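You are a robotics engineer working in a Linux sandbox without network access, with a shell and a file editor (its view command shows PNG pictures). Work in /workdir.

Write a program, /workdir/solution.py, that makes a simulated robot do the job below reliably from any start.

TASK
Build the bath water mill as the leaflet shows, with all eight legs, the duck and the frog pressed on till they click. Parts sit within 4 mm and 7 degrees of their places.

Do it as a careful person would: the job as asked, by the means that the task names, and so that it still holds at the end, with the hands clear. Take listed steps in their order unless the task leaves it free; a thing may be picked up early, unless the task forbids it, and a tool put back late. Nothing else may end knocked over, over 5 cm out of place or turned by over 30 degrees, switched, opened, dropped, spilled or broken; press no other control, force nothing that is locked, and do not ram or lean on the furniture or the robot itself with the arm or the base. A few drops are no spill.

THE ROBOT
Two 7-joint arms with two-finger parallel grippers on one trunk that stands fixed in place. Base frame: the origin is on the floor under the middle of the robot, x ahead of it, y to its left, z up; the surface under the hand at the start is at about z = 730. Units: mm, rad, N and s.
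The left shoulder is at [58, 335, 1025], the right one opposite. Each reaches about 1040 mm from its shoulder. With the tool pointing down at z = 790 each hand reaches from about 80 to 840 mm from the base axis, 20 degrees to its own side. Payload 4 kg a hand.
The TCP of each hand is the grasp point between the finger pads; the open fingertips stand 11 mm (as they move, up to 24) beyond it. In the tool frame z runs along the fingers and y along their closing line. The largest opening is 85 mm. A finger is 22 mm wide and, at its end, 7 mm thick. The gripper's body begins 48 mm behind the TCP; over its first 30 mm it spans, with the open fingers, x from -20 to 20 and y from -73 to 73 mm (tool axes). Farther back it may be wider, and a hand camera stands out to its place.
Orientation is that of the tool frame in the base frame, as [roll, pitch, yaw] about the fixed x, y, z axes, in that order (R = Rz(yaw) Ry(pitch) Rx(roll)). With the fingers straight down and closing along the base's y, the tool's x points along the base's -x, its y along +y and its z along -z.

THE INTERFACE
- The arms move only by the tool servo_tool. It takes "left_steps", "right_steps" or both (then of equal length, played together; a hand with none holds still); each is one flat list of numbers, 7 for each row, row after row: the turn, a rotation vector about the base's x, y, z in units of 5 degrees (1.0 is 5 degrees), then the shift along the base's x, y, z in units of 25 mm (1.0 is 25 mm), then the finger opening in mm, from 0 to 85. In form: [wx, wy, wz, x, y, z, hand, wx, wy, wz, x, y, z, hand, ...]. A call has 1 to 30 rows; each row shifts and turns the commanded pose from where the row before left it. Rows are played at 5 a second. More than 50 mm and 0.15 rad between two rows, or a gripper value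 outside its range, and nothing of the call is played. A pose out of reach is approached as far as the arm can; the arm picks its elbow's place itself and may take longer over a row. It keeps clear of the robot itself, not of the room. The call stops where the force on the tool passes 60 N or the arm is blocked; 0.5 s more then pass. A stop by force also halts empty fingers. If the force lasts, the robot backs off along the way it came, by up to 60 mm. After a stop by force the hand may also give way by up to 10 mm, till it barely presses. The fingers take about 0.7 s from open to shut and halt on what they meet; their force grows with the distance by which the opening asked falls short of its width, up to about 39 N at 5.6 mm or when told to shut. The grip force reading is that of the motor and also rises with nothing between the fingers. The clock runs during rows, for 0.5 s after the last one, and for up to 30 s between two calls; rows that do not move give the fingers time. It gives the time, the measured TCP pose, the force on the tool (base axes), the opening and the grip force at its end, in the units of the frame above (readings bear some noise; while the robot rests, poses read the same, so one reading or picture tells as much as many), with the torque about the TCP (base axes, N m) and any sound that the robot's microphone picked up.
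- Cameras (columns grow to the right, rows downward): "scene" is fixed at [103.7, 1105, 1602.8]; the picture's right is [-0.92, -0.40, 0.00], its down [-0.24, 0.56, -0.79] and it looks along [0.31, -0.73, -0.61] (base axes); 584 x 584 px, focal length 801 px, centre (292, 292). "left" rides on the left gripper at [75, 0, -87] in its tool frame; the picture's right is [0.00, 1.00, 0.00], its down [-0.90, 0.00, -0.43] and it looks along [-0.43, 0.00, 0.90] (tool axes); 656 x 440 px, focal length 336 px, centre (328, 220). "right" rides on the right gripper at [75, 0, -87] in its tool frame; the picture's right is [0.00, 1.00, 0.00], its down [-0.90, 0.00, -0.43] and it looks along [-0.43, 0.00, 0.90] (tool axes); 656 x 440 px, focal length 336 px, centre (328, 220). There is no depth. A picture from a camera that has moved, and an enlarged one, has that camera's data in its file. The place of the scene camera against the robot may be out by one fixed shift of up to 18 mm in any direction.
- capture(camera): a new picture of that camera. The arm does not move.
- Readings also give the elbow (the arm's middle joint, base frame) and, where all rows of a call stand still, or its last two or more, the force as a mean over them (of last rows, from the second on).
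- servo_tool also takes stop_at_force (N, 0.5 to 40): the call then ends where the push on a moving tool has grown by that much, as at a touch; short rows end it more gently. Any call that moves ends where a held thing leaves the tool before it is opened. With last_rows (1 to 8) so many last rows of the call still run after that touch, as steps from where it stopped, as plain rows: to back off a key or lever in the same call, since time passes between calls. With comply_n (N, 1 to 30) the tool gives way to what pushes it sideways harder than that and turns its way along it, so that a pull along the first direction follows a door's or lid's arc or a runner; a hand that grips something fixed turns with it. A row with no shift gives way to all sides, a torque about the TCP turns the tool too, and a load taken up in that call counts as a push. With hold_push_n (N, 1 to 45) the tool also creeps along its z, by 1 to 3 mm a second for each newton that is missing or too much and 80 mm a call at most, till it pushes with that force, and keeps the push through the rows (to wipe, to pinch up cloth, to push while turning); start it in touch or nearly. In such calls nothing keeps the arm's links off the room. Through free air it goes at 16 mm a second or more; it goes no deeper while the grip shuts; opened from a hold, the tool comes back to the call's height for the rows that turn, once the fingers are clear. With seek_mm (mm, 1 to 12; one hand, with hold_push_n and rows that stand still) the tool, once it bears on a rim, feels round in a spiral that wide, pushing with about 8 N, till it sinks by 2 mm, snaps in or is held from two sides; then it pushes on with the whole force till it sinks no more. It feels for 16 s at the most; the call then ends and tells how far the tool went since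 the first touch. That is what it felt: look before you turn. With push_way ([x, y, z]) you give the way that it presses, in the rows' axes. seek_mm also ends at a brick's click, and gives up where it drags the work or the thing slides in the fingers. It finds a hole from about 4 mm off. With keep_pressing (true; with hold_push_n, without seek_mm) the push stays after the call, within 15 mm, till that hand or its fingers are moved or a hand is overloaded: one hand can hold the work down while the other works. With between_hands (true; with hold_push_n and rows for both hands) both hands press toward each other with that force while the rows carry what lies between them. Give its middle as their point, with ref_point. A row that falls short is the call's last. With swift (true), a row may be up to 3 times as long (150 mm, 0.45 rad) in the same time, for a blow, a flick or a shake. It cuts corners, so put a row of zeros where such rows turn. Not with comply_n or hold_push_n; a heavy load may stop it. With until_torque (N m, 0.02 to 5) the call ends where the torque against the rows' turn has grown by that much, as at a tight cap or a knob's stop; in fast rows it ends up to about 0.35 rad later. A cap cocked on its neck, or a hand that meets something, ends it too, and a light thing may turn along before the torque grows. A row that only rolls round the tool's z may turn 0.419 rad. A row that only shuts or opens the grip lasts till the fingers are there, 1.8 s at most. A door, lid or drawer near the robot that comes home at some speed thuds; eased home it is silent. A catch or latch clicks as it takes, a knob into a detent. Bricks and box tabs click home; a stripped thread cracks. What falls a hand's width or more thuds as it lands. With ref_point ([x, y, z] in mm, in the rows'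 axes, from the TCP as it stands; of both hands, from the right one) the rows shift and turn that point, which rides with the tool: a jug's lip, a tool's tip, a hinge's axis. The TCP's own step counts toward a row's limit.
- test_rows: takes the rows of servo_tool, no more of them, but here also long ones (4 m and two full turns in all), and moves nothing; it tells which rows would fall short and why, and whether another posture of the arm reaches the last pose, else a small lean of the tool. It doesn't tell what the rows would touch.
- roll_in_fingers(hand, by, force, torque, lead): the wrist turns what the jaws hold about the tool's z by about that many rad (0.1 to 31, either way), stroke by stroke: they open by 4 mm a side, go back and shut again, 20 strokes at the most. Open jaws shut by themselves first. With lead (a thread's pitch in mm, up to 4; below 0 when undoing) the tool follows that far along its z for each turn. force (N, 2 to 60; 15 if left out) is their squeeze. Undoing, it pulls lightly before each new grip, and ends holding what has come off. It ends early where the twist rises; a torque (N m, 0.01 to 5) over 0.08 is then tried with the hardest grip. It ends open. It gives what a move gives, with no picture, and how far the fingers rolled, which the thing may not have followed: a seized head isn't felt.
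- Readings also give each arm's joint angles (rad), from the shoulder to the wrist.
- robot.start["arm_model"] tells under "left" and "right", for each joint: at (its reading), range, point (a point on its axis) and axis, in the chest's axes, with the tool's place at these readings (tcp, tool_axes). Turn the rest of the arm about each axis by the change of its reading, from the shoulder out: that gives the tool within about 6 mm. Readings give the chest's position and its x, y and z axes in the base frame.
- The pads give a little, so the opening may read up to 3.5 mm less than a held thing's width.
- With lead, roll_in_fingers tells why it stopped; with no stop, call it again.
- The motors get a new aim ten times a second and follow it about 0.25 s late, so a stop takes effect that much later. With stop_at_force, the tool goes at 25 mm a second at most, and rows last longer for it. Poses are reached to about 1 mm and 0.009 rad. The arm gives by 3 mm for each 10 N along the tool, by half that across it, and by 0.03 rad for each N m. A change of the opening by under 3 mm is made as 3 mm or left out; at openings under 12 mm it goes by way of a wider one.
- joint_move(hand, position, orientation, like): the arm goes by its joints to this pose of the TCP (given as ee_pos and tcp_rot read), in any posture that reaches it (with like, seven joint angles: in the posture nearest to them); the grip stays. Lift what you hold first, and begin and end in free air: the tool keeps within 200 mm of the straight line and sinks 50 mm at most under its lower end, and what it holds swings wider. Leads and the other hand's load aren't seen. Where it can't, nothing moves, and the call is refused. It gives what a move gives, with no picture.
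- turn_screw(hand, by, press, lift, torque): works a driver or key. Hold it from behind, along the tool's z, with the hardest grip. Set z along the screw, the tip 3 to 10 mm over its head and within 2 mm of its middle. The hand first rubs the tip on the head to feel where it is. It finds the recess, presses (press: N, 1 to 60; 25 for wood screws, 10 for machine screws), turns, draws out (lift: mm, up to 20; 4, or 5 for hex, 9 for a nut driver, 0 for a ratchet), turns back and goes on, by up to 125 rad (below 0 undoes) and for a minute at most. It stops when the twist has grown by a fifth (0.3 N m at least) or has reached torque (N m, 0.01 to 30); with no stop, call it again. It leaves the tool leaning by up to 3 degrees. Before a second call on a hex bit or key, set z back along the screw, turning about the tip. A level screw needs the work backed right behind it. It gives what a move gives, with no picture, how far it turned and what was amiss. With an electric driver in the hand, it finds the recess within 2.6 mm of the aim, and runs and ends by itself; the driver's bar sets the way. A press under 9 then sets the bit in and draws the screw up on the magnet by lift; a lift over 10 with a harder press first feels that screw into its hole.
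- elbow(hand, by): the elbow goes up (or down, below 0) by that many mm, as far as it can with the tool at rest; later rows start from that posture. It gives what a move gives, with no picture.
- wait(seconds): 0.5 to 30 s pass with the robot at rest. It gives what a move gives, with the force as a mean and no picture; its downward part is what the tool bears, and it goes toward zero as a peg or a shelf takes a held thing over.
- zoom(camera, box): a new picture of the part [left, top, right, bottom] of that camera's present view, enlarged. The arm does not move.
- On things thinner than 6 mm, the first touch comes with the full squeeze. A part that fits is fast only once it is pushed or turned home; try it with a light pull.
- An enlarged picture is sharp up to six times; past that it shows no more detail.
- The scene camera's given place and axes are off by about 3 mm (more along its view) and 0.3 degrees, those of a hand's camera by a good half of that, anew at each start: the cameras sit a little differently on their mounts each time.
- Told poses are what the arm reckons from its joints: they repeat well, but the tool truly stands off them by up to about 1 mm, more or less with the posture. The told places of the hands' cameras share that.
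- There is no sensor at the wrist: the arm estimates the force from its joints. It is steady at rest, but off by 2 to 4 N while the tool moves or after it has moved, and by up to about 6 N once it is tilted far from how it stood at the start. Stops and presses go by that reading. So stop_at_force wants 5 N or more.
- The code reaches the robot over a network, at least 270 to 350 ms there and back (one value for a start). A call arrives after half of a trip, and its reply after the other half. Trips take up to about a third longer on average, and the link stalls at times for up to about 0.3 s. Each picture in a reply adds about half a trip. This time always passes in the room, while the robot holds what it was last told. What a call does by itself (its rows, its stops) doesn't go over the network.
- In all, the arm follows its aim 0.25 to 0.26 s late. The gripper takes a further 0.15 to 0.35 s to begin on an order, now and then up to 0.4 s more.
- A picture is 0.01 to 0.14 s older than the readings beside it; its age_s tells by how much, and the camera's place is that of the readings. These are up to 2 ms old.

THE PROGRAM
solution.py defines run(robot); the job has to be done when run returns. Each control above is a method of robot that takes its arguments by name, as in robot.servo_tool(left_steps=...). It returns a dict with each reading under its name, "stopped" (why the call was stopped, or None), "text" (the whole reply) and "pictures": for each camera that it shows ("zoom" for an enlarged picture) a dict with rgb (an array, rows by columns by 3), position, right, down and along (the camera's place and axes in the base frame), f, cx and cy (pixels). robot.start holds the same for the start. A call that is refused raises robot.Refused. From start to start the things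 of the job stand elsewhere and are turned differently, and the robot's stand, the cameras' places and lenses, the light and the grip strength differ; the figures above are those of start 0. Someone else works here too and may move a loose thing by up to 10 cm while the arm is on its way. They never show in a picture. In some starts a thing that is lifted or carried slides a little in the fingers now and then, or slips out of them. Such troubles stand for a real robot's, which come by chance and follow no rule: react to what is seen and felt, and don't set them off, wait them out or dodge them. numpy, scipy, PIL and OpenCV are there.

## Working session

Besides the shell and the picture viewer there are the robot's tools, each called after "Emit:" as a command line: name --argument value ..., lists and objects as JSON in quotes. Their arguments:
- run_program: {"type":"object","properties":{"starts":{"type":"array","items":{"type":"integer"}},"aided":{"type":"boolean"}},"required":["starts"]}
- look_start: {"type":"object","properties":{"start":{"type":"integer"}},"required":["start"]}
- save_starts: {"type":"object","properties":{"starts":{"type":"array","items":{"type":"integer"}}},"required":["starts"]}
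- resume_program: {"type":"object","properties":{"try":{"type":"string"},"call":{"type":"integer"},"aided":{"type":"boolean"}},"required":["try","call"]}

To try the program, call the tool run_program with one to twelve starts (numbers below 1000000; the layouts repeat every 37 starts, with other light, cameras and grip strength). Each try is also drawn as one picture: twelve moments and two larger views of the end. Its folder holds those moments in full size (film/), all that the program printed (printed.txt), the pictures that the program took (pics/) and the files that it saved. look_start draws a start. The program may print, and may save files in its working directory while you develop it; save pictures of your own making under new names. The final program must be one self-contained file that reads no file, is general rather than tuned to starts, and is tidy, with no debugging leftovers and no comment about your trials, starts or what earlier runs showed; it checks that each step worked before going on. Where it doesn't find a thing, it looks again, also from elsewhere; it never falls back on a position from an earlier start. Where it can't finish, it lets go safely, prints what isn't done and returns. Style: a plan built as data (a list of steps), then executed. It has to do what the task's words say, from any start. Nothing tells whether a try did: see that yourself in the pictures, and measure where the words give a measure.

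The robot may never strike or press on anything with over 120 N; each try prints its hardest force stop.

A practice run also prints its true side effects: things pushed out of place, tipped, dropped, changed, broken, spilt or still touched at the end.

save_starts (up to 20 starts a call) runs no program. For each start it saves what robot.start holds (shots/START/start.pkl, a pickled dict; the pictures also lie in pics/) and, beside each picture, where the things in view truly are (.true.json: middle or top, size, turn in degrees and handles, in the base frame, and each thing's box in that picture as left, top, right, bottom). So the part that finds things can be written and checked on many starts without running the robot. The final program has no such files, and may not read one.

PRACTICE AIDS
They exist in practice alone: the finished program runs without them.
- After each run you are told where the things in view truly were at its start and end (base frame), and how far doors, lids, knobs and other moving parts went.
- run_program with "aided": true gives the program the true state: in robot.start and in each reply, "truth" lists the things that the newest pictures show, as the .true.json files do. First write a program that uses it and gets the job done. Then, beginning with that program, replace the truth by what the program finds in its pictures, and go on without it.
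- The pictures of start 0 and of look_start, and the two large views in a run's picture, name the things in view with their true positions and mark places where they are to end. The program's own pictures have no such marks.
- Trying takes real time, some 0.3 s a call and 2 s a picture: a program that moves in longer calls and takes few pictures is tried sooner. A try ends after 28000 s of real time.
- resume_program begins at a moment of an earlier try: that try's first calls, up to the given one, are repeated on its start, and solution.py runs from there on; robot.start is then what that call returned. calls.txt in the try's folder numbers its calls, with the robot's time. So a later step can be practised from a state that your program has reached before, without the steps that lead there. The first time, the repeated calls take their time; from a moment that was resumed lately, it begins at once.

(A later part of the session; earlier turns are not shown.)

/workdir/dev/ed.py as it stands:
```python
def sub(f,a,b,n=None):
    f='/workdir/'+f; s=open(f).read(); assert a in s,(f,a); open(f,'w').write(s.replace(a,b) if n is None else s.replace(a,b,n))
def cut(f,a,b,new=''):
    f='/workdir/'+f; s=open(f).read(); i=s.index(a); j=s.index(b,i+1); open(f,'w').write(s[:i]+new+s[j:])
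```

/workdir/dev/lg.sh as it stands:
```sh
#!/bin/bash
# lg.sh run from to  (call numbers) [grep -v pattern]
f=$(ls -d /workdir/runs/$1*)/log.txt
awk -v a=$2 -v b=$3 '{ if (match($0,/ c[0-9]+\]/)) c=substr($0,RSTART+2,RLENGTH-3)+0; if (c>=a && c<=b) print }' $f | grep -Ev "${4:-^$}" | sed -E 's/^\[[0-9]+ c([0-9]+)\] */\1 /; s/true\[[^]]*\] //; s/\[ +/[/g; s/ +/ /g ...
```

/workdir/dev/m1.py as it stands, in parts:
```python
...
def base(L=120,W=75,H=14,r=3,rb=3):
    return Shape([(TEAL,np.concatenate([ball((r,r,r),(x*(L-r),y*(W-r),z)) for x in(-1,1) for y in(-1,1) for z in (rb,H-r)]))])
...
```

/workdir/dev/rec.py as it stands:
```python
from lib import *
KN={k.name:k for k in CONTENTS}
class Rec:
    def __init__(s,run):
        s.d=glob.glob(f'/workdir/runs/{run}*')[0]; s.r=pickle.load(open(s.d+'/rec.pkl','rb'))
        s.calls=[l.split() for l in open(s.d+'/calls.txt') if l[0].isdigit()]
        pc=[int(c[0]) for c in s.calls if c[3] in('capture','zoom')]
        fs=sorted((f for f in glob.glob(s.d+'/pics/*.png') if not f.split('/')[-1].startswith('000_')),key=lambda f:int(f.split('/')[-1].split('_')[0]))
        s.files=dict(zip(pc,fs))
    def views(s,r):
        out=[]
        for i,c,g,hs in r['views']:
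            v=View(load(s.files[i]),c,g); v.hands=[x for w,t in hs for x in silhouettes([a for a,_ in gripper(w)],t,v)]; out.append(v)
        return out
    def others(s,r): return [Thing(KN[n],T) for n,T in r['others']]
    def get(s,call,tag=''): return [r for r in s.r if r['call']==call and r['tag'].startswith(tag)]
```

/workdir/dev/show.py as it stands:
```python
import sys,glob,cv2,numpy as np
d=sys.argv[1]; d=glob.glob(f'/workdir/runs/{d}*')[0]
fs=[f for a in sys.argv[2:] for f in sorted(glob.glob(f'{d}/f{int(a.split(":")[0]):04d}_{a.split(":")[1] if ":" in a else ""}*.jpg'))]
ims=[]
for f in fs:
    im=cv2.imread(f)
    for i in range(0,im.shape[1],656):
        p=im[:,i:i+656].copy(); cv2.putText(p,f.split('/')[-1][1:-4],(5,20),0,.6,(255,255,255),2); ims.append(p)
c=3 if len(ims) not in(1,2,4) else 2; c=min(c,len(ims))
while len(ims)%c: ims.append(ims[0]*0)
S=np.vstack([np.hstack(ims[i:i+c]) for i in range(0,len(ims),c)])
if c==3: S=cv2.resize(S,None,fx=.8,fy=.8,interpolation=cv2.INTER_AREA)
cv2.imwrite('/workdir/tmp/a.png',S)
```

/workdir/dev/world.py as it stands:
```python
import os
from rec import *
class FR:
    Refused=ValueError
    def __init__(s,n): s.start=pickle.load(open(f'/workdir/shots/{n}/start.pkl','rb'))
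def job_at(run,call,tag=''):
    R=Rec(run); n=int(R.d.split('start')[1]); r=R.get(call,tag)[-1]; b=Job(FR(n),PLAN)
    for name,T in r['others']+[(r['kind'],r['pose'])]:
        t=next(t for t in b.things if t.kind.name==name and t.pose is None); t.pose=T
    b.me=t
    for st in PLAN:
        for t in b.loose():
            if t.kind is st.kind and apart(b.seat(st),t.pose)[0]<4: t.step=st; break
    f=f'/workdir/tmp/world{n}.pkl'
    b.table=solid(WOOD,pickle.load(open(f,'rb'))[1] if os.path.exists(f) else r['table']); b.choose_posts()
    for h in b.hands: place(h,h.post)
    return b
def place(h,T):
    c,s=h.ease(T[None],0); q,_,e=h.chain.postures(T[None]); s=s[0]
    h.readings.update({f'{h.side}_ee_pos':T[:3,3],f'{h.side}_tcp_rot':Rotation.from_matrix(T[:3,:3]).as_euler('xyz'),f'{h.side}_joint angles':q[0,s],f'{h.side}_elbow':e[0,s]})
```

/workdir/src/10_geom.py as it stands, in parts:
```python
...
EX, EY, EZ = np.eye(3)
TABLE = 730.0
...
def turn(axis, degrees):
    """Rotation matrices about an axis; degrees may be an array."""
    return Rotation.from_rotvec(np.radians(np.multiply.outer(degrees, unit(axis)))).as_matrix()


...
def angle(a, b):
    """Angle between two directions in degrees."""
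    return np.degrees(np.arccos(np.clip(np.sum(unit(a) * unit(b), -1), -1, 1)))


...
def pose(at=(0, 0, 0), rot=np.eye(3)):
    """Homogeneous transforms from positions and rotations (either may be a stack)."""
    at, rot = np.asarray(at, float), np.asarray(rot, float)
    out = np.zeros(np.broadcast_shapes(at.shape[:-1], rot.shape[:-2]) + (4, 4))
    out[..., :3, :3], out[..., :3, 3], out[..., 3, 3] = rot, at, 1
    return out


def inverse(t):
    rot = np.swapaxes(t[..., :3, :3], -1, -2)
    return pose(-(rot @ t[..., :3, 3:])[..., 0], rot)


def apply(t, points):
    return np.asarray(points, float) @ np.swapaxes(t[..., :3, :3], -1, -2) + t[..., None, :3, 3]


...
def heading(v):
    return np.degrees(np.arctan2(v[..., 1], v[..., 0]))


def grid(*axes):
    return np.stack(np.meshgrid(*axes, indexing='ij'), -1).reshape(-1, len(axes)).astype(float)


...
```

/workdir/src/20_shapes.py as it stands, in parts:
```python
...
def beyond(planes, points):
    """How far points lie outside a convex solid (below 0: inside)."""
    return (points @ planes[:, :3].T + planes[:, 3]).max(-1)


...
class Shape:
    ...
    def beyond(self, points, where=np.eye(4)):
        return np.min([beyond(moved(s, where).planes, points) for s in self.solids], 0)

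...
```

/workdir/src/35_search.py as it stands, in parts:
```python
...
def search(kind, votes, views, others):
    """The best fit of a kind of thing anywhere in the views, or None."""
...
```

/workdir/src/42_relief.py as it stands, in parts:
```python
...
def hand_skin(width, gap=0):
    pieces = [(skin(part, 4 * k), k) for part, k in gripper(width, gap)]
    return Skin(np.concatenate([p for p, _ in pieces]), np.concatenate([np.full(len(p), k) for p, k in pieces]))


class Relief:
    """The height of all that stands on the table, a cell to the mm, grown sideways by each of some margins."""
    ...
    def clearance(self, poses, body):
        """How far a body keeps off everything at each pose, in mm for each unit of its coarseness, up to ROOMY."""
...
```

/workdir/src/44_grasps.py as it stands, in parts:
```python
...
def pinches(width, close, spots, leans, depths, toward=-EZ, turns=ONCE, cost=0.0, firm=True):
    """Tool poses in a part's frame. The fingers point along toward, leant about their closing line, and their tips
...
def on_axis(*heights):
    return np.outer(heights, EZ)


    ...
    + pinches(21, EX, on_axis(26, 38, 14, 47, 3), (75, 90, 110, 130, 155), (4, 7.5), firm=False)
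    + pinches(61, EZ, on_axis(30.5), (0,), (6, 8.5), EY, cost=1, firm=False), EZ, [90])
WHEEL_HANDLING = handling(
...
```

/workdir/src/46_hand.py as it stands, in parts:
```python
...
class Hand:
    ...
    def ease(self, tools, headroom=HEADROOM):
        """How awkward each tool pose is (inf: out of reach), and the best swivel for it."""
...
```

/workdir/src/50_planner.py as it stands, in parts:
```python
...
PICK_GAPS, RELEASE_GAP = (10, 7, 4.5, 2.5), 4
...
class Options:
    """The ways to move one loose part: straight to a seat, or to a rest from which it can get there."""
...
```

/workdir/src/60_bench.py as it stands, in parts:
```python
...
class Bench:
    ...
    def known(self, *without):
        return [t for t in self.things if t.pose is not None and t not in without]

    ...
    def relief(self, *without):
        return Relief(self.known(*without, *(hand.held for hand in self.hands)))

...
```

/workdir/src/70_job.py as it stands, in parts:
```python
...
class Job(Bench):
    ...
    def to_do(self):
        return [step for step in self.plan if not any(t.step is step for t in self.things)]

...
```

View /workdir/start0/pics/000_scene.png

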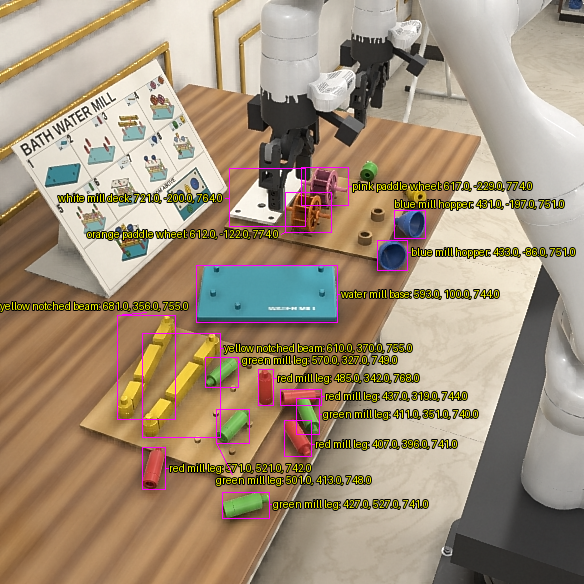

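```bash
cd /workdir && grep -E "STOCK" runs/015_start14/log.txt | sed -n '1p;3p'; grep -E "MOVE|DONE|DOUBT" runs/015_start14/log.txt | cut -c1-170; ls runs/015_start14 | grep -v '^f0\|^f1'; dev/lg.sh 015_start14 540 620
```

```text
[44 c28] STOCK lea:[988, 76, 861] bas:[546, 90, 745] leg:[537, 371, 737] whe:[551, -209, 743] dec:[662, -210, 765] ora:[558, -126, 772] pin:[556, -233, 773] bea:[561, 370, 756] bea:[611, 347, 756] hop:[399, -208, 763] hop:[434, -117, 764] duc:[440, -303, 763] red:[365, 333, 740] red:[394, 478, 746] red:[511, 519, 742] red:[464, 325, 748] gre:[438, 421, 748] gre:[513, 393, 749] gre:[502, 195, 740] gre:[591, 519, 741] fro:[526, -391, 750]
[1167 c616] STOCK lea:[988, 76, 861] bas:[546, 90, 746] leg:[537, 371, 737] whe:[551, -209, 743] dec:[661, -210, 765] ora:[510, 120, 813] pin:[591, 98, 813] bea:[541, 74, 814] bea:[560, 144, 814] hop:[398, -209, 763] hop:[433, -117, 764] duc:[439, -303, 764] red:[633, 49, 778] red:[652, 119, 778] red:[450, 100, 778] red:[469, 169, 777] gre:[652, 119, 851] gre:[633, 49, 851] gre:[502, 195, 741] gre:[469, 169, 850] fro:[526, -391, 751]
[102 c37] MOVE red leg: left red leg at [392.8 477.6 745.9] z0.2 cost 1.5 w21 gap 10.0 tilt 23 lean 55 rest None
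[158 c75] DONE red leg local [95.7 54.7 15.8] err [1.6 1.1] todo 16 cpu 46 real 243
[169 c81] MOVE red leg: left red leg at [363.7 333.3 740.6] z0.0 cost 1.9 w21 gap 10.0 tilt 34 lean 55 rest None
[227 c114] DONE red leg local [ 95.5 -15.5  15.3] err [1.4 0.5] todo 15 cpu 50 real 293
[250 c125] MOVE red leg: right red leg at [462.6 324.6 747.6] z-0.0 cost 2.4 w21 gap 7.0 tilt 35 lean 55 rest None
[313 c165] DONE red leg local [-95.1  56.1  15.9] err [0.6 0.7] todo 14 cpu 52 real 350
[334 c175] MOVE red leg: left red leg at [510.4 518.9 740.7] z-0.0 cost 3.6 w21 gap 4.5 tilt 36 lean 55 rest None
[400 c217] DONE red leg local [-94.3 -15.3  15.5] err [1.4 1.1] todo 13 cpu 56 real 398
[542 c267] MOVE beam: left beam at [609.4 346.2 757. ] z1.0 cost 0.0 w18 gap 10.0 tilt 1 lean 0 rest None
[594 c299] DONE beam local [ 0.4 56.6 66.3] err [0.7 1.5] todo 12 cpu 83 real 521
[603 c305] MOVE beam: left beam at [557.3 370.  753.6] z1.0 cost 1.8 w18 gap 10.0 tilt 14 lean 0 rest None
[655 c343] DONE beam local [  0.  -15.9  66.4] err [0.2 1.8] todo 11 cpu 87 real 563
[675 c353] MOVE orange wheel: right orange wheel at [ 556.9 -125.2  773.4] z1.0 cost 0.0 w36 gap 10.0 tilt 0 lean 10 rest None
[734 c389] DONE orange wheel local [-42.4  20.7  81.6] err [1.  0.5] todo 10 cpu 90 real 608
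[747 c396] MOVE pink wheel: right pink wheel at [ 555.3 -232.2  773.2] z0.9 cost 0.1 w36 gap 10.0 tilt 0 lean 30 rest None
[795 c431] DONE pink wheel local [42.6 20.4 81.6] err [0.9 0.6] todo 9 cpu 92 real 642
[813 c440] MOVE green leg: left green leg at [437.2 420.3 748.6] z0.0 cost 2.3 w21 gap 10.0 tilt 34 lean 55 rest None
[872 c475] DONE green leg local [95.5 55.6 90.4] err [1.2 0.5] todo 8 cpu 96 real 683
[902 c486] MOVE green leg: left green leg at [512.6 392.8 748. ] z0.0 cost 2.7 w21 gap 10.0 tilt 25 lean 65 rest None
[976 c525] DONE green leg local [ 94.9 -17.2  89.5] err [1.2 0.9] todo 8 cpu 101 real 732
[997 c538] MOVE green leg: left green leg at [589.7 518.9 740.4] z0.0 cost 2.7 w21 gap 10.0 tilt 35 lean 55 rest None
[1049 c571] DONE green leg local [-94.4  55.9  89.8] err [0.7 0.7] todo 6 cpu 105 real 770
calls.txt
film
film.png
log.txt
pics
printed.txt
rec.pkl
solution.py
541 confirm 0.95/113 mv=[0.5 0.4 -0.2] rot=[0.2 0.3 -0.1] d=[0.2 0.3 0.2] tilt=90 yaw=45.0
547 shut 20.9 F [-1.7 3 4 ]
550 measure 0.81/104 mv=[-0.1 -0.4 -0.1] rot=[0.1 0.1 0.5] d=[-0.2 0.2 -0.2] tilt=90 yaw=45.0
555 watch 0.80/427 mv=[-0.1 0 0 ] rot=[-0 -0 -0] [-0.3 0.1 0.2 0.1 -0.1 0.1]
555 measure 0.63/161 mv=[0.5 -0.1 0.6] rot=[-0.2 -0 -0 ] d=[0.5 -0.9 0.9] tilt=0 yaw=46.0
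558 watch 0.80/424 mv=[-0.1 -0.3 0.1] rot=[-0 0 0] [-0.3 -0.1 0.1 0.1 0 0.1]
558 measure 0.59/156 mv=[-0.1 -0.3 -0.4] rot=[0 -0.5 0 ] d=[0.2 -1.2 0.6] tilt=0 yaw=46.0
559 ! left servo_tool touch row 8 [476.8 184.3 854.1] [-0.8 3.4 -0.4]
560 press 10 {} clicked=False at [477.4 184.5 846.6] F [-1.9 4.4 11.2]
561 ! left servo_tool None heard: snap [477.3 184.4 845.7] [-1.5 4.5 21.6]
561 press 22 {} clicked=True at [477.3 184.4 845.7] F [-1.5 4.5 21.6]
563 let go at [476.8 184.3 845.9] F [0.9 1.6 0.8] part [-95 55.7 90.8]
571 watch 0.72/575 mv=[0.2 -0.4 0 ] rot=[0 0 0.1] [-0.3 0.8 1.5 -0.2 0.2 0.1]
571 check 0.76/216 mv=[0.2 -0.4 0.3] rot=[0.3 -0.6 0.4] d=[0.3 0 0.5] tilt=0 yaw=46.0
571 check 0.49/176 mv=[-1.3 0.9 -1.5] rot=[-1.3 1 0.2] d=[-0.5 -0.6 0.2] tilt=11 yaw=165.0
571 check 0.52/127 mv=[0.4 0.8 -2.3] rot=[0.3 0.5 0.2] d=[-0.8 -0 -0.3] tilt=11 yaw=-15.0
571 DONE green leg local [-94.4 55.9 89.8] err [0.7 0.7] todo 6 cpu 105 real 770
577 inspect-refine green leg 0.90/234 mv=[-2.1 -0.6 -1.8] turn=2 z=[-1.0, 0.07, -0.02] d=[-1.1 -1 -1.2] tilt=90 yaw=86.0
Step 5: no way to take a green leg.
616 STOCK lea:[988, 76, 861] bas:[546, 90, 746] leg:[537, 371, 737] whe:[551, -209, 743] dec:[661, -210, 765] ora:[510, 120, 813] pin:[591, 98, 813] bea:[541, 74, 814] be
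```

```bash
cd /workdir && dev/lg.sh 015_start10 860 990 'watch'
```

```text
863 measure 0.83/212 mv=[0.2 -0 0.3] rot=[-2.1 -0.9 0 ] 
866 measure 0.83/205 mv=[0 0 -0.1] rot=[0.8 0.1 0.6] 
869 measure 0.85/212 mv=[-0.1 0.1 0.4] rot=[-0.8 0 -1.1] 
872 measure 0.85/206 mv=[0.5 0.2 0 ] rot=[0.9 -0.1 1.2] 
875 measure 0.87/206 mv=[-0.6 -0.3 -0.3] rot=[-0 0.2 -0 ] 
876 ! right servo_tool touch row 9 [459.2 45.6 945.9] [1.6 0.9 2 ]
877 press 10 {} clicked=False at [459.2 46 945.9] F [0.8 -0.4 9.4]
878 ! right servo_tool None the right tool went since the first touch: [0.2, 1.1, -0.2] [459.2 47.2 945.5] [-0.8 -2.3 9.6]
878 press 10 {'seek_mm': 3.5} clicked=False at [459.2 47.2 945.5] F [-0.8 -2.3 9.6]
882 measure 0.83/211 mv=[0.2 0.4 -0.2] rot=[-1.6 -0.5 -0.9] 
885 measure 0.81/205 mv=[-0.3 -0.3 0.4] rot=[0.6 0.1 0.6] 
888 measure 0.85/198 mv=[-0.1 0.3 0.3] rot=[0.1 -0.1 0 ] 
891 measure 0.88/198 mv=[0.3 -0.1 -0 ] rot=[0.3 0 0.3] 
894 measure 0.84/201 mv=[0.1 -0.3 0 ] rot=[-0.9 -0.2 -0.2] 
895 ! right servo_tool touch row 9 [459.1 45.8 945.7] [1.7 -1.2 1 ]
896 press 10 {} clicked=False at [459.2 46.1 945.6] F [-0.3 -2.8 10 ]
897 ! right servo_tool None the right tool went since the first touch: [-1.0, -3.1, 0.1] [457.9 42.9 945.8] [2 2.3 8.7]
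897 press 10 {'seek_mm': 4.5} clicked=False at [457.9 42.9 945.8] F [2 2.3 8.7]
Step 8: the duck does not go onto its seat.
904 measure 0.78/127 mv=[-1 -1.6 -0.8] rot=[0.4 -2 -0.2] 
906 let go at [511.3 -177.7 778.2] F [1.6 0.7 -0.1] part [-79.8 -196.3 5.4]
918 inspect-refine duck 0.93/241 mv=[-2.4 -0.4 3 ] turn=1 z=[0.01, 0.0, 1.0] 
918 MOVE duck: right duck at [508 -180.4 763.2] z1.0 cost 1.4 w32 gap 10.0 tilt 1 lean 0 rest None
921 confirm 0.82/126 mv=[0.4 2 -0.3] rot=[0.1 -0.3 -0 ] 
927 shut 32.5 F [1.5 0.7 1.4]
930 measure 0.78/143 mv=[-1.2 -0.3 -2.5] rot=[0.3 0.1 0.2] 
934 measure 0.77/255 mv=[0.8 -0.4 -0.5] rot=[-0.3 0 0.2] 
937 measure 0.72/241 mv=[0.7 -0.7 1 ] rot=[-1 0.2 -0.9] 
940 measure 0.71/241 mv=[-0.1 0.3 0.1] rot=[0.1 0.3 -0.1] 
943 measure 0.78/239 mv=[0.3 -0.2 -0.6] rot=[0.6 -0.5 0.6] 
944 ! right servo_tool touch row 9 [460.9 40.3 945.1] [2.3 0.4 0.9]
945 press 10 {} clicked=False at [460.9 40.6 945 ] F [1.1 -1 9.9]
946 ! right servo_tool stopped in row 9 (right hand): it sank and bears again, or is held fro the right tool went since the first touch: [-0.1, -1.4, -8.7] / heard: snap 
946 press 10 {'seek_mm': 2.5} clicked=True at [460.6 39.3 936.3] F [1.3 0.9 1.3]
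946 let go at [460.6 39.3 936.3] F [1.3 0.9 1.3] part [-0.5 19 164.8]
954 check 0.87/240 mv=[-0.4 -0.8 1.4] rot=[-0.2 -0.3 0.4] 
954 check 0.69/174 mv=[-0.6 1 -0.7] rot=[0.5 0.4 -0.4] d=[0 0.2 -3.3] tilt=0 yaw=138.0
954 check 0.71/169 mv=[-1.8 0.4 -1.3] rot=[0.3 -0.5 0.2] d=[-0.2 1.2 -3.8] tilt=0 yaw=-37.0
954 DONE duck local [-0.7 19.4 165.2] err [1.7 0.5] todo 0 cpu 115 real 1179
979 TRUTH 
The mill is built.
982 END real 1198
```

```bash
cd /workdir && dev/lg.sh 015_start10 815 862 'watch'; python dev/show.py 015_start10 869:measure 875:measure 943:measure
```

```text
816 let go at [519.1 -189.7 770.1] F [2.7 1.4 0.7] part [-79.2 -193.1 7.6]
828 inspect-refine duck 0.93/221 mv=[1.9 -1.7 1 ] turn=1 z=[-0.0, -0.0, 1.0] 
828 MOVE duck: right duck at [512.1 -181.4 762.3] z1.0 cost 1.4 w32 gap 10.0 tilt 0 lean 0 rest None
831 confirm 0.87/131 mv=[-0.5 1.7 -0.2] rot=[0.3 -0.7 -0.2] 
837 shut 32.5 F [2.1 0.4 0.2]
840 measure 0.76/147 mv=[-1 -0.3 -1.5] rot=[-1.4 0.8 2.2] 
844 measure 0.80/241 mv=[0.4 -1.1 -0.1] rot=[-1.3 0.6 -2.8] 
847 measure 0.84/205 mv=[-0.8 0.3 -0.1] rot=[1.9 0.1 1.6] 
850 measure 0.86/209 mv=[0.3 0.2 -0.5] rot=[0.1 0.2 -0.7] 
853 measure 0.82/206 mv=[-0.7 -1 0.1] rot=[-0 0.2 -0.6] 
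856 measure 0.85/210 mv=[0.5 0.7 0.2] rot=[0.1 -0 0.5] 
857 ! right servo_tool touch row 9 [458.2 45.8 945.8] [1.9 -0.5 0.6]
858 press 10 {} clicked=False at [458.2 46.2 945.8] F [0.8 -1.9 10 ]
859 ! right servo_tool None the right tool went since the first touch: [3.4, 0.1, 0.4] [461.6 46.4 946.5] [0.7 3 8.6]
859 press 10 {'seek_mm': 2.5} clicked=False at [461.6 46.4 946.5] F [0.7 3 8.6]
```

View /workdir/tmp/a.png

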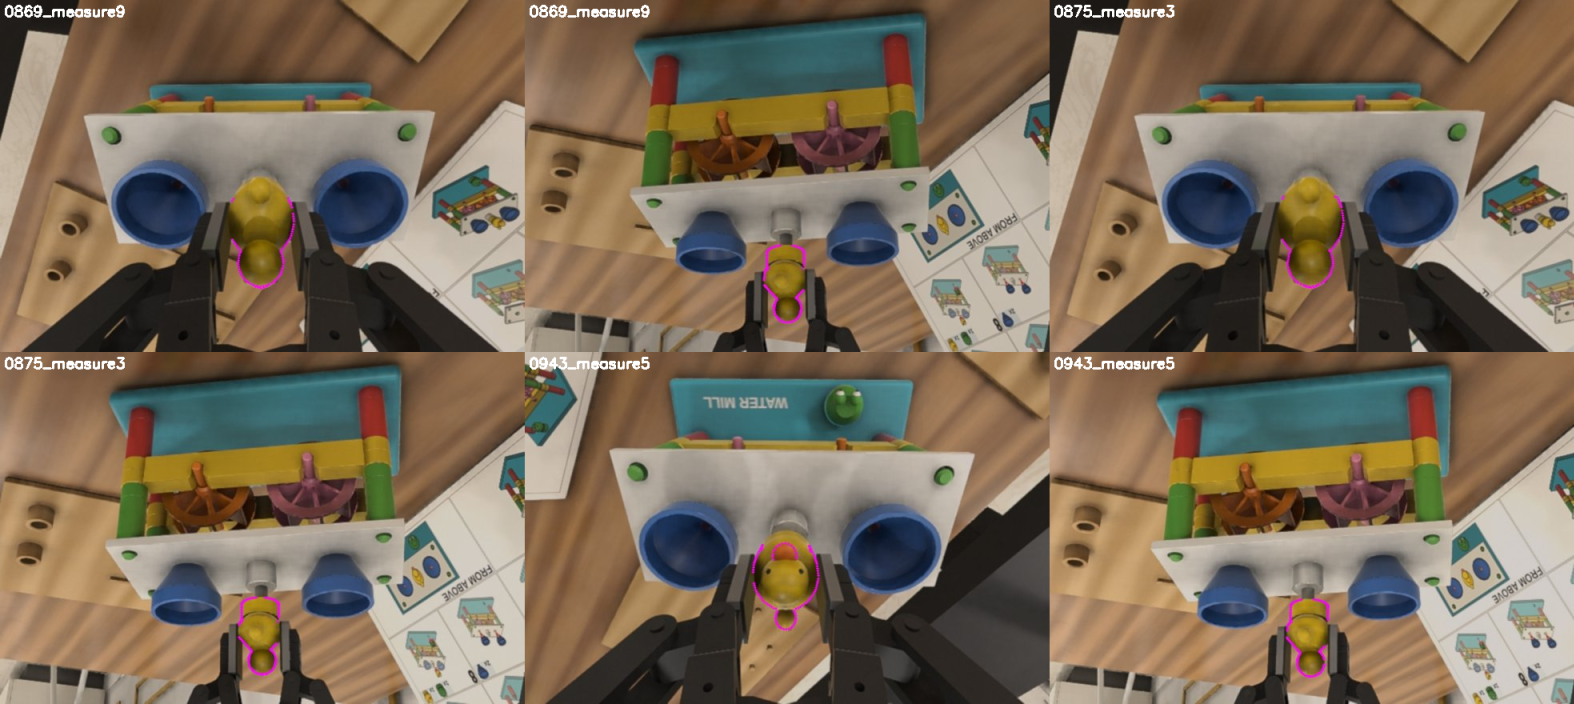

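```bash
cd /workdir && cat > dev/w4.py <<'E'
from world import *
import sys
b=job_at('015_start14',577); t=b.me; st=b.to_do()[0]; print(st.kind.name,len(b.to_do()),(inverse(b.base.pose)@t.pose).round(2))
o=Options(b.hands,b.relief(),t); print('as failed',o.picks.min())
# only the base
keep=b.things
b.things=[x for x in keep if x.step is None]; print('base only',Options(b.hands,b.relief(),t).picks.min()); b.things=keep
rng=np.random.default_rng(1); res=[]
for k in range(int(sys.argv[1])):
    while True:
        xy=rng.uniform((-175,-130),(175,130)); R=turn(EZ,rng.uniform(0,360))@turn(EX,90)
        T=b.base.pose@pose(np.r_[xy,10.5]-R@t.shape.middle,R); T[2,3]=TABLE+10.5
        gap=b.base.shape.beyond(apply(T,t.shape.skin),b.base.pose).min()
        if 0.3<gap<30 and all(x.shape.beyond(apply(T,t.shape.skin),x.pose).min()>0 for x in b.known(t)): break
    t.pose=T; c=Options(b.hands,b.relief(),t).picks.min(); res.append((gap,c))
    if not np.isfinite(c): print('  none',xy.round(),heading(R[:,2]).round(),gap.round(1))
res=np.array(res)
for a,z in((0,3),(3,8),(8,15),(15,30)):
    m=(res[:,0]>a)&(res[:,0]<=z); print(a,z,m.sum(),np.isinf(res[m,1]).sum(),np.median(res[m,1]).round(1))
E
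cd dev && time python w4.py 120
```

```text
green leg 6 [[ -0.16  -0.12  -0.98 -41.05]
 [  0.73   0.66  -0.2   93.48]
 [  0.67  -0.75  -0.02   8.23]
 [  0.     0.     0.     1.  ]]
as failed inf
base only inf
  none [149.  32.] -48.0 1.1
  none [ 86. -97.] -160.0 1.6
  none [22. 96.] -19.0 5.1
  none [-141.  -32.] 74.0 5.6
  none [-24. 101.] -149.0 6.8
0 3 9 2 0.4
3 8 25 3 0.4
8 15 29 0 0.3
15 30 57 0 0.4
real	0m18.626s
user	0m17.070s
sys	0m1.657s
```

```bash
cd /workdir && python - <<'E'
import sys; sys.path.insert(0,'dev')
from ed import *
sub('src/44_grasps.py',"""    + pinches(61, EZ, on_axis(30.5), (0,), (6, 8.5), EY, cost=1, firm=False), EZ, [90])""",
"""    + pinches(61, EZ, grid((0, -5.5, 5.5), [0], [30.5]), (0,), (3.5, 6, 8.5), EY, cost=1, firm=False), EZ, [90])""")
E
cd dev && sed -i 's/0.3<gap<30/0.2<gap<10/' w4.py && time python w4.py 200
```

```text
green leg 6 [[ -0.16  -0.12  -0.98 -41.05]
 [  0.73   0.66  -0.2   93.48]
 [  0.67  -0.75  -0.02   8.23]
 [  0.     0.     0.     1.  ]]
as failed inf
base only inf
  none [149.  32.] -48.0 1.1
  none [-24. 101.] -149.0 6.8
  none [150.  43.] 68.0 8.8
  none [-111.  103.] -129.0 6.3
  none [142.   5.] 106.0 6.9
  none [138. -27.] 108.0 2.5
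  none [-84.  94.] -27.0 1.4
  none [-136.   27.] 76.0 1.3
  none [139.   9.] 96.0 6.5
  none [149.  -1.] -135.0 4.7
  none [142. -35.] 71.0 2.5
  none [142.  40.] -70.0 1.9
  none [156. -43.] 171.0 5.4
  none [ 27. -92.] 166.0 2.0
  none [150.   8.] 47.0 1.3
  none [79. 98.] 24.0 1.0
0 3 55 9 0.5
3 8 105 6 0.5
8 15 40 1 0.5
15 30 0 0 nan
numpy/_core/fromnumeric.py:3860: RuntimeWarning: Mean of empty slice.
  return _methods._mean(a, axis=axis, dtype=dtype,
numpy/_core/_methods.py:144: RuntimeWarning: invalid value encountered in scalar divide
  ret = ret.dtype.type(ret / rcount)

real	0m45.432s
user	0m41.335s
sys	0m4.035s
```

```bash
cd /workdir/dev && cat > w5.py <<'E'
from world import *
b=job_at('015_start14',577); t=b.me
o=Options(b.hands,b.relief(),t); G=o.grasps; T=t.pose@o.level
print((inverse(b.base.pose)@T).round(2), t.middle)
for name,rel in (('mill',b.relief()),('self',Relief([t])),('none',Relief([]))):
  for k in np.flatnonzero(G.width==61):
    tools=T@t.kind.twins@G.pose[k]; ok=angle(tools[:,:3,2],-EZ)<68; tools=tools[ok]
    print(name,G.pose[k][:3,3].round(1),np.max([rel.clearance(tools,hand_skin(61,g)) for g in PICK_GAPS],0).round(1),np.isfinite(b.hands[0].ease(tools)[0])*1)
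E
python w5.py | head -24; cd ..; python dev/show.py 015_start14 577
```

```text
[[ -0.2    0.02  -0.98 -41.05]
 [  0.98  -0.    -0.2   93.48]
 [ -0.    -1.    -0.02   8.23]
 [  0.     0.     0.     1.  ]] [499.94 194.01 738.79]
mill [  0.  -15.5  30.5] [ -87.9  -20.   -15.9  -11.9   -7.1 -260.5 -247.6 -229.4  -98.6] [1 1 1 1 1 1 1 1 1]
mill [  0.  -15.5  30.5] [ -87.9  -20.   -15.9  -11.9  -20.5 -260.5 -247.6 -229.4  -98.6] [1 1 1 1 1 1 1 1 1]
mill [  0.  -13.   30.5] [ -90.4  -25.5  -21.1  -19.4  -16.8 -263.  -245.8 -227.2 -101. ] [1 1 1 1 1 1 1 1 1]
mill [  0.  -13.   30.5] [ -90.4  -25.5  -21.1  -19.4  -21.3 -263.  -245.8 -227.2 -101. ] [1 1 1 1 1 1 1 1 1]
mill [  0.  -10.5  30.5] [ -92.9  -30.3  -28.6  -26.4  -28.8 -261.7 -249.4 -225.  -103.3] [1 1 1 1 1 1 1 1 1]
mill [  0.  -10.5  30.5] [ -92.9  -30.3  -28.6  -26.4  -28.8 -261.7 -249.4 -225.  -103.3] [1 1 1 1 1 1 1 1 1]
mill [ -5.5 -15.5  30.5] [ -92.7  -20.6  -16.6  -12.8   -8.  -273.8 -266.  -247.9 -221.7] [1 1 1 1 1 1 1 1 1]
mill [ -5.5 -15.5  30.5] [ -92.7  -20.6  -16.6  -12.8  -17.3 -273.8 -266.  -247.9 -221.7] [1 1 1 1 1 1 1 1 1]
mill [ -5.5 -13.   30.5] [ -95.2  -26.6  -22.8  -19.9  -17.1 -276.3 -264.2 -252.2 -219.3] [1 1 1 1 1 1 1 1 1]
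mill [ -5.5 -13.   30.5] [ -95.2  -26.6  -22.8  -19.9  -18.2 -276.3 -264.2 -252.2 -219.3] [1 1 1 1 1 1 1 1 1]
mill [ -5.5 -10.5  30.5] [ -97.7  -31.4  -29.6  -27.1  -26.9 -275.  -262.5 -250.  -216.8] [1 1 1 1 1 1 1 1 1]
mill [ -5.5 -10.5  30.5] [ -97.7  -31.4  -29.6  -27.1  -26.9 -275.  -262.5 -250.  -216.8] [1 1 1 1 1 1 1 1 1]
mill [  5.5 -15.5  30.5] [ -17.9  -11.2   -8.9   -8.2  -12.3 -247.2 -234.5 -111.3  -98.3] [1 1 1 1 1 1 1 1 1]
mill [  5.5 -15.5  30.5] [ -17.9  -11.2   -8.9   -8.2  -23.7 -247.2 -234.5 -111.3  -98.3] [1 1 1 1 1 1 1 1 1]
mill [  5.5 -13.   30.5] [ -19.5  -17.   -18.2  -19.   -18.3 -249.7 -232.8 -105.6 -100.8] [1 1 1 1 1 1 1 1 1]
mill [  5.5 -13.   30.5] [ -19.5  -17.   -18.2  -19.   -24.5 -249.7 -232.8 -105.6 -100.8] [1 1 1 1 1 1 1 1 1]
mill [  5.5 -10.5  30.5] [ -21.2  -25.   -26.7  -25.5  -28.  -248.5 -231.  -108.4 -104. ] [1 1 1 1 1 1 1 1 1]
mill [  5.5 -10.5  30.5] [ -21.2  -25.   -26.7  -25.5  -28.  -248.5 -231.  -108.4 -104. ] [1 1 1 1 1 1 1 1 1]
self [  0.  -15.5  30.5] [  4.5   4.5   2.8  -0.4  -2.7 -13.9  -0.2   2.9   4.5] [1 1 1 1 1 1 1 1 1]
self [  0.  -15.5  30.5] [  4.5   4.5   2.8  -0.4 -15.1  -2.6  -0.2   2.9   4.5] [1 1 1 1 1 1 1 1 1]
```

View /workdir/tmp/a.png

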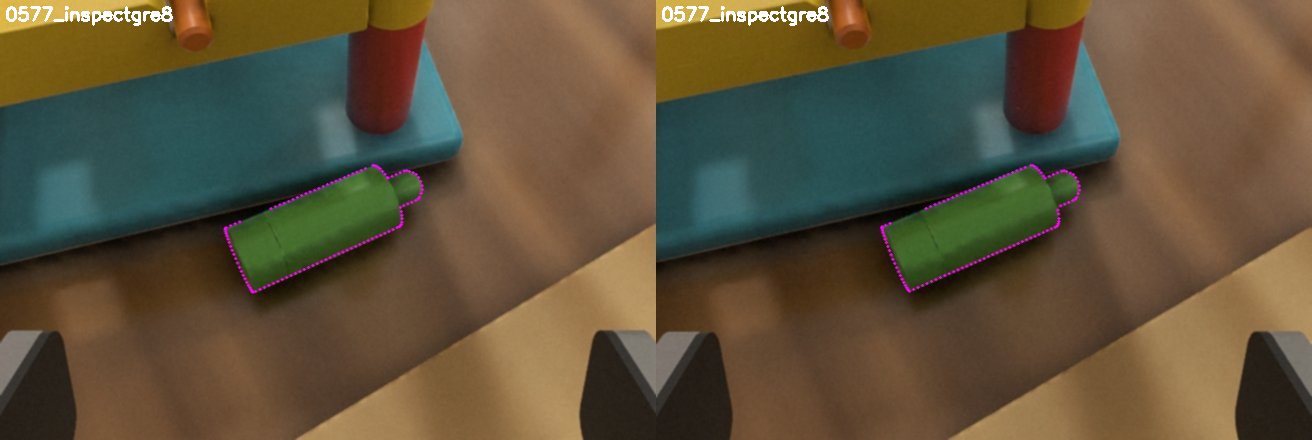

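```bash
cd /workdir && cat > dev/stat.py <<'E'
import glob,re,sys,collections,numpy as np
np.set_printoptions(suppress=True,precision=1,linewidth=200)
S=collections.defaultdict(list)
for pat in sys.argv[1:]:
  for f in sorted(glob.glob(f'/workdir/runs/{pat}*/log.txt')):
    seeks=0;lg=None;touch=0
    for l in open(f):
        if 'MOVE' in l: seeks=0
        if "press 10 {'seek" in l: seeks+=1
        if 'let go at' in l: lg=np.array(l.split('part [')[1].split(']')[0].split(),float)
        m=re.search(r'(DONE|DOUBT) (.*) local \[(.*?)\] err \[(.*?)\]',l)
        if m: S[m[2]].append((f.split('/')[-2],seeks,lg,np.array(m[4].split(),float),m[1]))
        m=re.search(r'the (.*) does not go',l)
        if m: S[m[1]].append((f.split('/')[-2],seeks,None,None,'FAIL'))
for k,v in S.items():
    print(k,len(v),'seeks',collections.Counter(x[1] for x in v),collections.Counter(x[4] for x in v),'err max',np.max([x[3] for x in v if x[3] is not None],0))
    if k in('duck','frog'):
        for x in v: print('   ',x[0],x[1],x[2],x[3])
E
python dev/stat.py 013 015
```

```text
red leg 68 seeks Counter({0: 54, 1: 13, 2: 1}) Counter({'DONE': 68}) err max [5.6 7.2]
beam 34 seeks Counter({0: 34}) Counter({'DONE': 34}) err max [1.8 2. ]
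orange wheel 17 seeks Counter({0: 17}) Counter({'DONE': 17}) err max [2.8 0.6]
pink wheel 18 seeks Counter({0: 18}) Counter({'DONE': 18}) err max [2.5 0.6]
green leg 67 seeks Counter({0: 57, 1: 10}) Counter({'DONE': 67}) err max [1.9 2.2]
deck 16 seeks Counter({0: 15, 1: 1}) Counter({'DONE': 16}) err max [2.5 0.4]
hopper 32 seeks Counter({0: 32}) Counter({'DONE': 32}) err max [2.8 2.8]
frog 16 seeks Counter({0: 15, 1: 1}) Counter({'DONE': 16}) err max [1.8 4.4]
    013_start0 0 [-50.5 -52.1  15.3] [1.4 1.6]
    013_start2 0 [-49.5 -51.8  16.3] [0.8 2.9]
    013_start4 0 [-50.6 -52.1  15.4] [0.4 2.6]
    013_start5 0 [-50.  -51.3  16.2] [1.1 3.7]
    013_start6 0 [-50.2 -51.7  15.9] [0.6 2.4]
    013_start7 0 [-48.8 -52.5  17. ] [1.8 1.2]
    013_start8 0 [-49.8 -51.7  16.5] [0.4 2.2]
    013_start9 1 [-49.9 -51.3  15.8] [0.9 2.6]
    015_start10 0 [-49.5 -52.2  15.9] [1.4 3.7]
    015_start11 0 [-50.3 -52.1  16.3] [0.9 2.5]
    015_start12 0 [-50.  -52.1  16.1] [1.2 2.1]
    015_start13 0 [-49.8 -51.7  15.6] [0.6 3.5]
    015_start15 0 [-50.3 -51.6  15.8] [1.7 4.4]
    015_start16 0 [-49.2 -51.3  16.2] [0.7 3.1]
    015_start17 0 [-50.5 -52.1  16.3] [1.1 3.5]
    015_start18 0 [-50.3 -52.   16.2] [0.6 2.1]
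duck 16 seeks Counter({0: 11, 1: 4, 3: 1}) Counter({'DONE': 15, 'FAIL': 1}) err max [2.5 1.9]
    013_start2 0 [ -0.2  19.7 165.8] [1.6 0.5]
    013_start4 0 [ -0.5  19.3 165.5] [1.7 0.9]
    013_start5 0 [ -0.8  19.9 165.6] [2.1 1.4]
    013_start6 0 [  0.6  20.2 165.3] [1.6 0.5]
    013_start7 0 [  0.5  19.8 165.6] [1.4 0.6]
    013_start8 0 [  0.1  20.1 164.9] [2.5 0.4]
    013_start9 0 [  0.7  21.4 164.3] [2.1 1.7]
    015_start10 3 None None
    015_start10 1 [ -0.5  19.  164.8] [1.7 0.5]
    015_start11 1 [ -0.4  19.8 164.8] [1.7 0.6]
    015_start12 0 [ -0.6  20.2 165.4] [2.  1.9]
    015_start13 0 [ -0.5  20.7 165.4] [1.7 1.3]
    015_start15 0 [  1.   20.2 164.8] [1.9 0.4]
    015_start16 1 [ -0.1  20.2 165.3] [1.7 1.7]
    015_start17 0 [ -0.7  20.5 165.2] [1.8 0.8]
    015_start18 1 [  0.2  20.8 165.2] [1.9 0.9]
```

```bash
cd /workdir && grep -nE "DONE red leg.*err \[[3-9]" runs/01[35]*/log.txt | cut -c1-140; grep -E "MOVE|DONE|DOUBT" runs/015_start13/log.txt | sed -n 13,24p | cut -c1-150
```

```text
runs/013_start5/log.txt:35:[237 c113] DONE red leg local [-90.7 -14.2  18.3] err [5.  5.2] todo 15 cpu 47 real 236
runs/013_start5/log.txt:57:[313 c159] DONE red leg local [97.7 57.6 15.8] err [3.2 3.7] todo 14 cpu 50 real 273
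runs/013_start9/log.txt:59:[346 c169] DONE red leg local [-91.6 -15.3  15.7] err [3.5 3.5] todo 14 cpu 50 real 279
runs/015_start16/log.txt:19:[163 c74] DONE red leg local [93.5 51.1 15.7] err [5.2 5.7] todo 16 cpu 50 real 265
runs/015_start16/log.txt:67:[415 c202] DONE red leg local [-95.5 -21.5  16.3] err [5.6 7.2] todo 13 cpu 59 real 418
runs/015_start18/log.txt:65:[340 c180] DONE red leg local [-91.8 -15.3  15.5] err [3.4 3.4] todo 14 cpu 61 real 400
[614 c308] MOVE beam: left beam at [574.4 195.9 754.6] z1.0 cost 2.0 w18 gap 10.0 tilt 18 lean 12 rest None
[669 c349] DONE beam local [ -0.6 -16.1  67. ] err [0.9 0.1] todo 11 cpu 91 real 585
[688 c359] MOVE orange wheel: right orange wheel at [ 500.7 -278.2  773.6] z1.0 cost 0.0 w36 gap 10.0 tilt 0 lean 13 rest None
[748 c401] DONE orange wheel local [-41.9  20.2  81. ] err [1.4 0.5] todo 10 cpu 95 real 633
[757 c407] MOVE pink wheel: right pink wheel at [ 500.2 -385.3  774.4] z0.9 cost 0.0 w36 gap 10.0 tilt 0 lean 21 rest None
[820 c439] DONE pink wheel local [43.6 19.5 80.5] err [2.4 0.4] todo 9 cpu 97 real 673
[846 c448] MOVE green leg: left green leg at [441.  225.2 768.3] z1.0 cost 0.1 w21 gap 10.0 tilt 1 lean 0 rest None
[902 c480] DONE green leg local [95.4 55.6 89.5] err [0.6 0.6] todo 8 cpu 103 real 717
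[915 c487] MOVE green leg: left green leg at [400.7 369.1 740.5] z-0.0 cost 1.9 w21 gap 10.0 tilt 35 lean 55 rest None
[989 c535] DONE green leg local [ 95.  -15.8  90.1] err [0.7 0.4] todo 8 cpu 108 real 767
[1010 c545] MOVE pink wheel: right pink wheel at [497.5 -85.4 811.9] z0.9 cost 0.0 w36 gap 10.0 tilt 0 lean 21 rest None
[1057 c574] DONE pink wheel local [42.7 19.8 80.8] err [1.7 0.3] todo 7 cpu 110 real 798
```

```bash
cd /workdir && dev/lg.sh 015_start13 425 548 'watch|measure|press|shut|confirm'; python dev/show.py 015_start13 545:inspectpin
```

```text
431 ! right servo_tool touch row 15 [499.9 -84.4 862.4] [-2.9 -2.6 2.4]
431 let go at [499.9 -84.4 862.4] F [-2.9 -2.6 2.4] part [42.3 19.9 84.7]
439 check 0.71/231 mv=[1.5 -0.7 -1.8] rot=[-0 0.3 -0.3] d=[0.8 -1.9 -1 ] tilt=11 yaw=171.0
439 check 0.75/214 mv=[-0.4 -0 -1.5] rot=[-0.2 -0.2 -0.5] d=[0.1 -1.5 -0.7] tilt=11 yaw=-10.0
439 DONE pink wheel local [43.6 19.5 80.5] err [2.4 0.4] todo 9 cpu 97 real 673
448 inspect-refine green leg 0.84/187 mv=[0.3 -0.3 0 ] turn=3 z=[0.0, -0.02, 1.0] d=[-1 -0.8 0.3] tilt=0 yaw=-90.0
448 MOVE green leg: left green leg at [441 225.2 768.3] z1.0 cost 0.1 w21 gap 10.0 tilt 1 lean 0 rest None
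470 ! left servo_tool None heard: snap [555.5 -56.9 871 ] [-5.4 5.7 22.2]
472 let go at [555.2 -56.7 871 ] F [-0.3 1.4 6.7] part [95 55.2 90 ]
480 check 0.92/203 mv=[0.1 -0.3 -0 ] rot=[-0.3 -0.5 1.2] d=[-0.7 -1.2 0 ] tilt=0 yaw=162.0
480 check 0.62/82 mv=[-0.7 -1.3 -2.1] rot=[0.6 0.2 -0.4] d=[-0.6 -1.1 -0.7] tilt=11 yaw=-10.0
480 check 0.61/245 mv=[0.8 -1.8 -2.1] rot=[-1.1 -0.1 -0.5] d=[-1.2 -1.5 -0.8] tilt=11 yaw=170.0
480 DONE green leg local [95.4 55.6 89.5] err [0.6 0.6] todo 8 cpu 103 real 717
487 inspect-refine green leg 0.97/230 mv=[-0.1 -0.2 -0.5] turn=2 z=[0.7, 0.71, -0.0] d=[-0.3 -0.9 -0.5] tilt=90 yaw=-45.0
487 MOVE green leg: left green leg at [400.7 369.1 740.5] z-0.0 cost 1.9 w21 gap 10.0 tilt 35 lean 55 rest None
521 ! left servo_tool touch row 9 [526.5 -120.7 872.2] [-1.2 -0.8 -1 ]
523 ! left servo_tool stopped in row 9 (left hand): it sank and bears again, or is held from the left tool went since the first touch: [-0.4, 1.1, -7.1] [526.3 -120.3 865
524 ! left servo_tool None heard: snap [526.3 -121 863.3] [-6 4.6 21.6]
527 let go at [526.8 -120.9 863.7] F [0.9 -1.4 2.2] part [97.1 -17 90.8]
535 check 0.83/213 mv=[-0 0 0.6] rot=[0.3 -0.2 0 ] d=[-1.5 -1 1 ] tilt=0 yaw=-56.0
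535 check 0.61/75 mv=[-0.6 -1.2 -2.1] rot=[-0.6 0.2 0.2] d=[-1.2 -1.1 -0.5] tilt=11 yaw=-9.0
535 check 0.58/103 mv=[1.4 -0.7 -2.9] rot=[0.6 0.2 -0.8] d=[-0.4 -0.5 -1.3] tilt=11 yaw=171.0
535 DONE green leg local [95 -15.8 90.1] err [0.7 0.4] todo 8 cpu 108 real 767
545 inspect-refine pink wheel 0.64/172 mv=[0.9 -0.9 1.2] turn=7 z=[-0.36, 0.06, 0.93] d=[0.5 -1.4 -0.1] tilt=11 yaw=171.0
545 MOVE pink wheel: right pink wheel at [497.5 -85.4 811.9] z0.9 cost 0.0 w36 gap 10.0 tilt 0 lean 21 rest None
```

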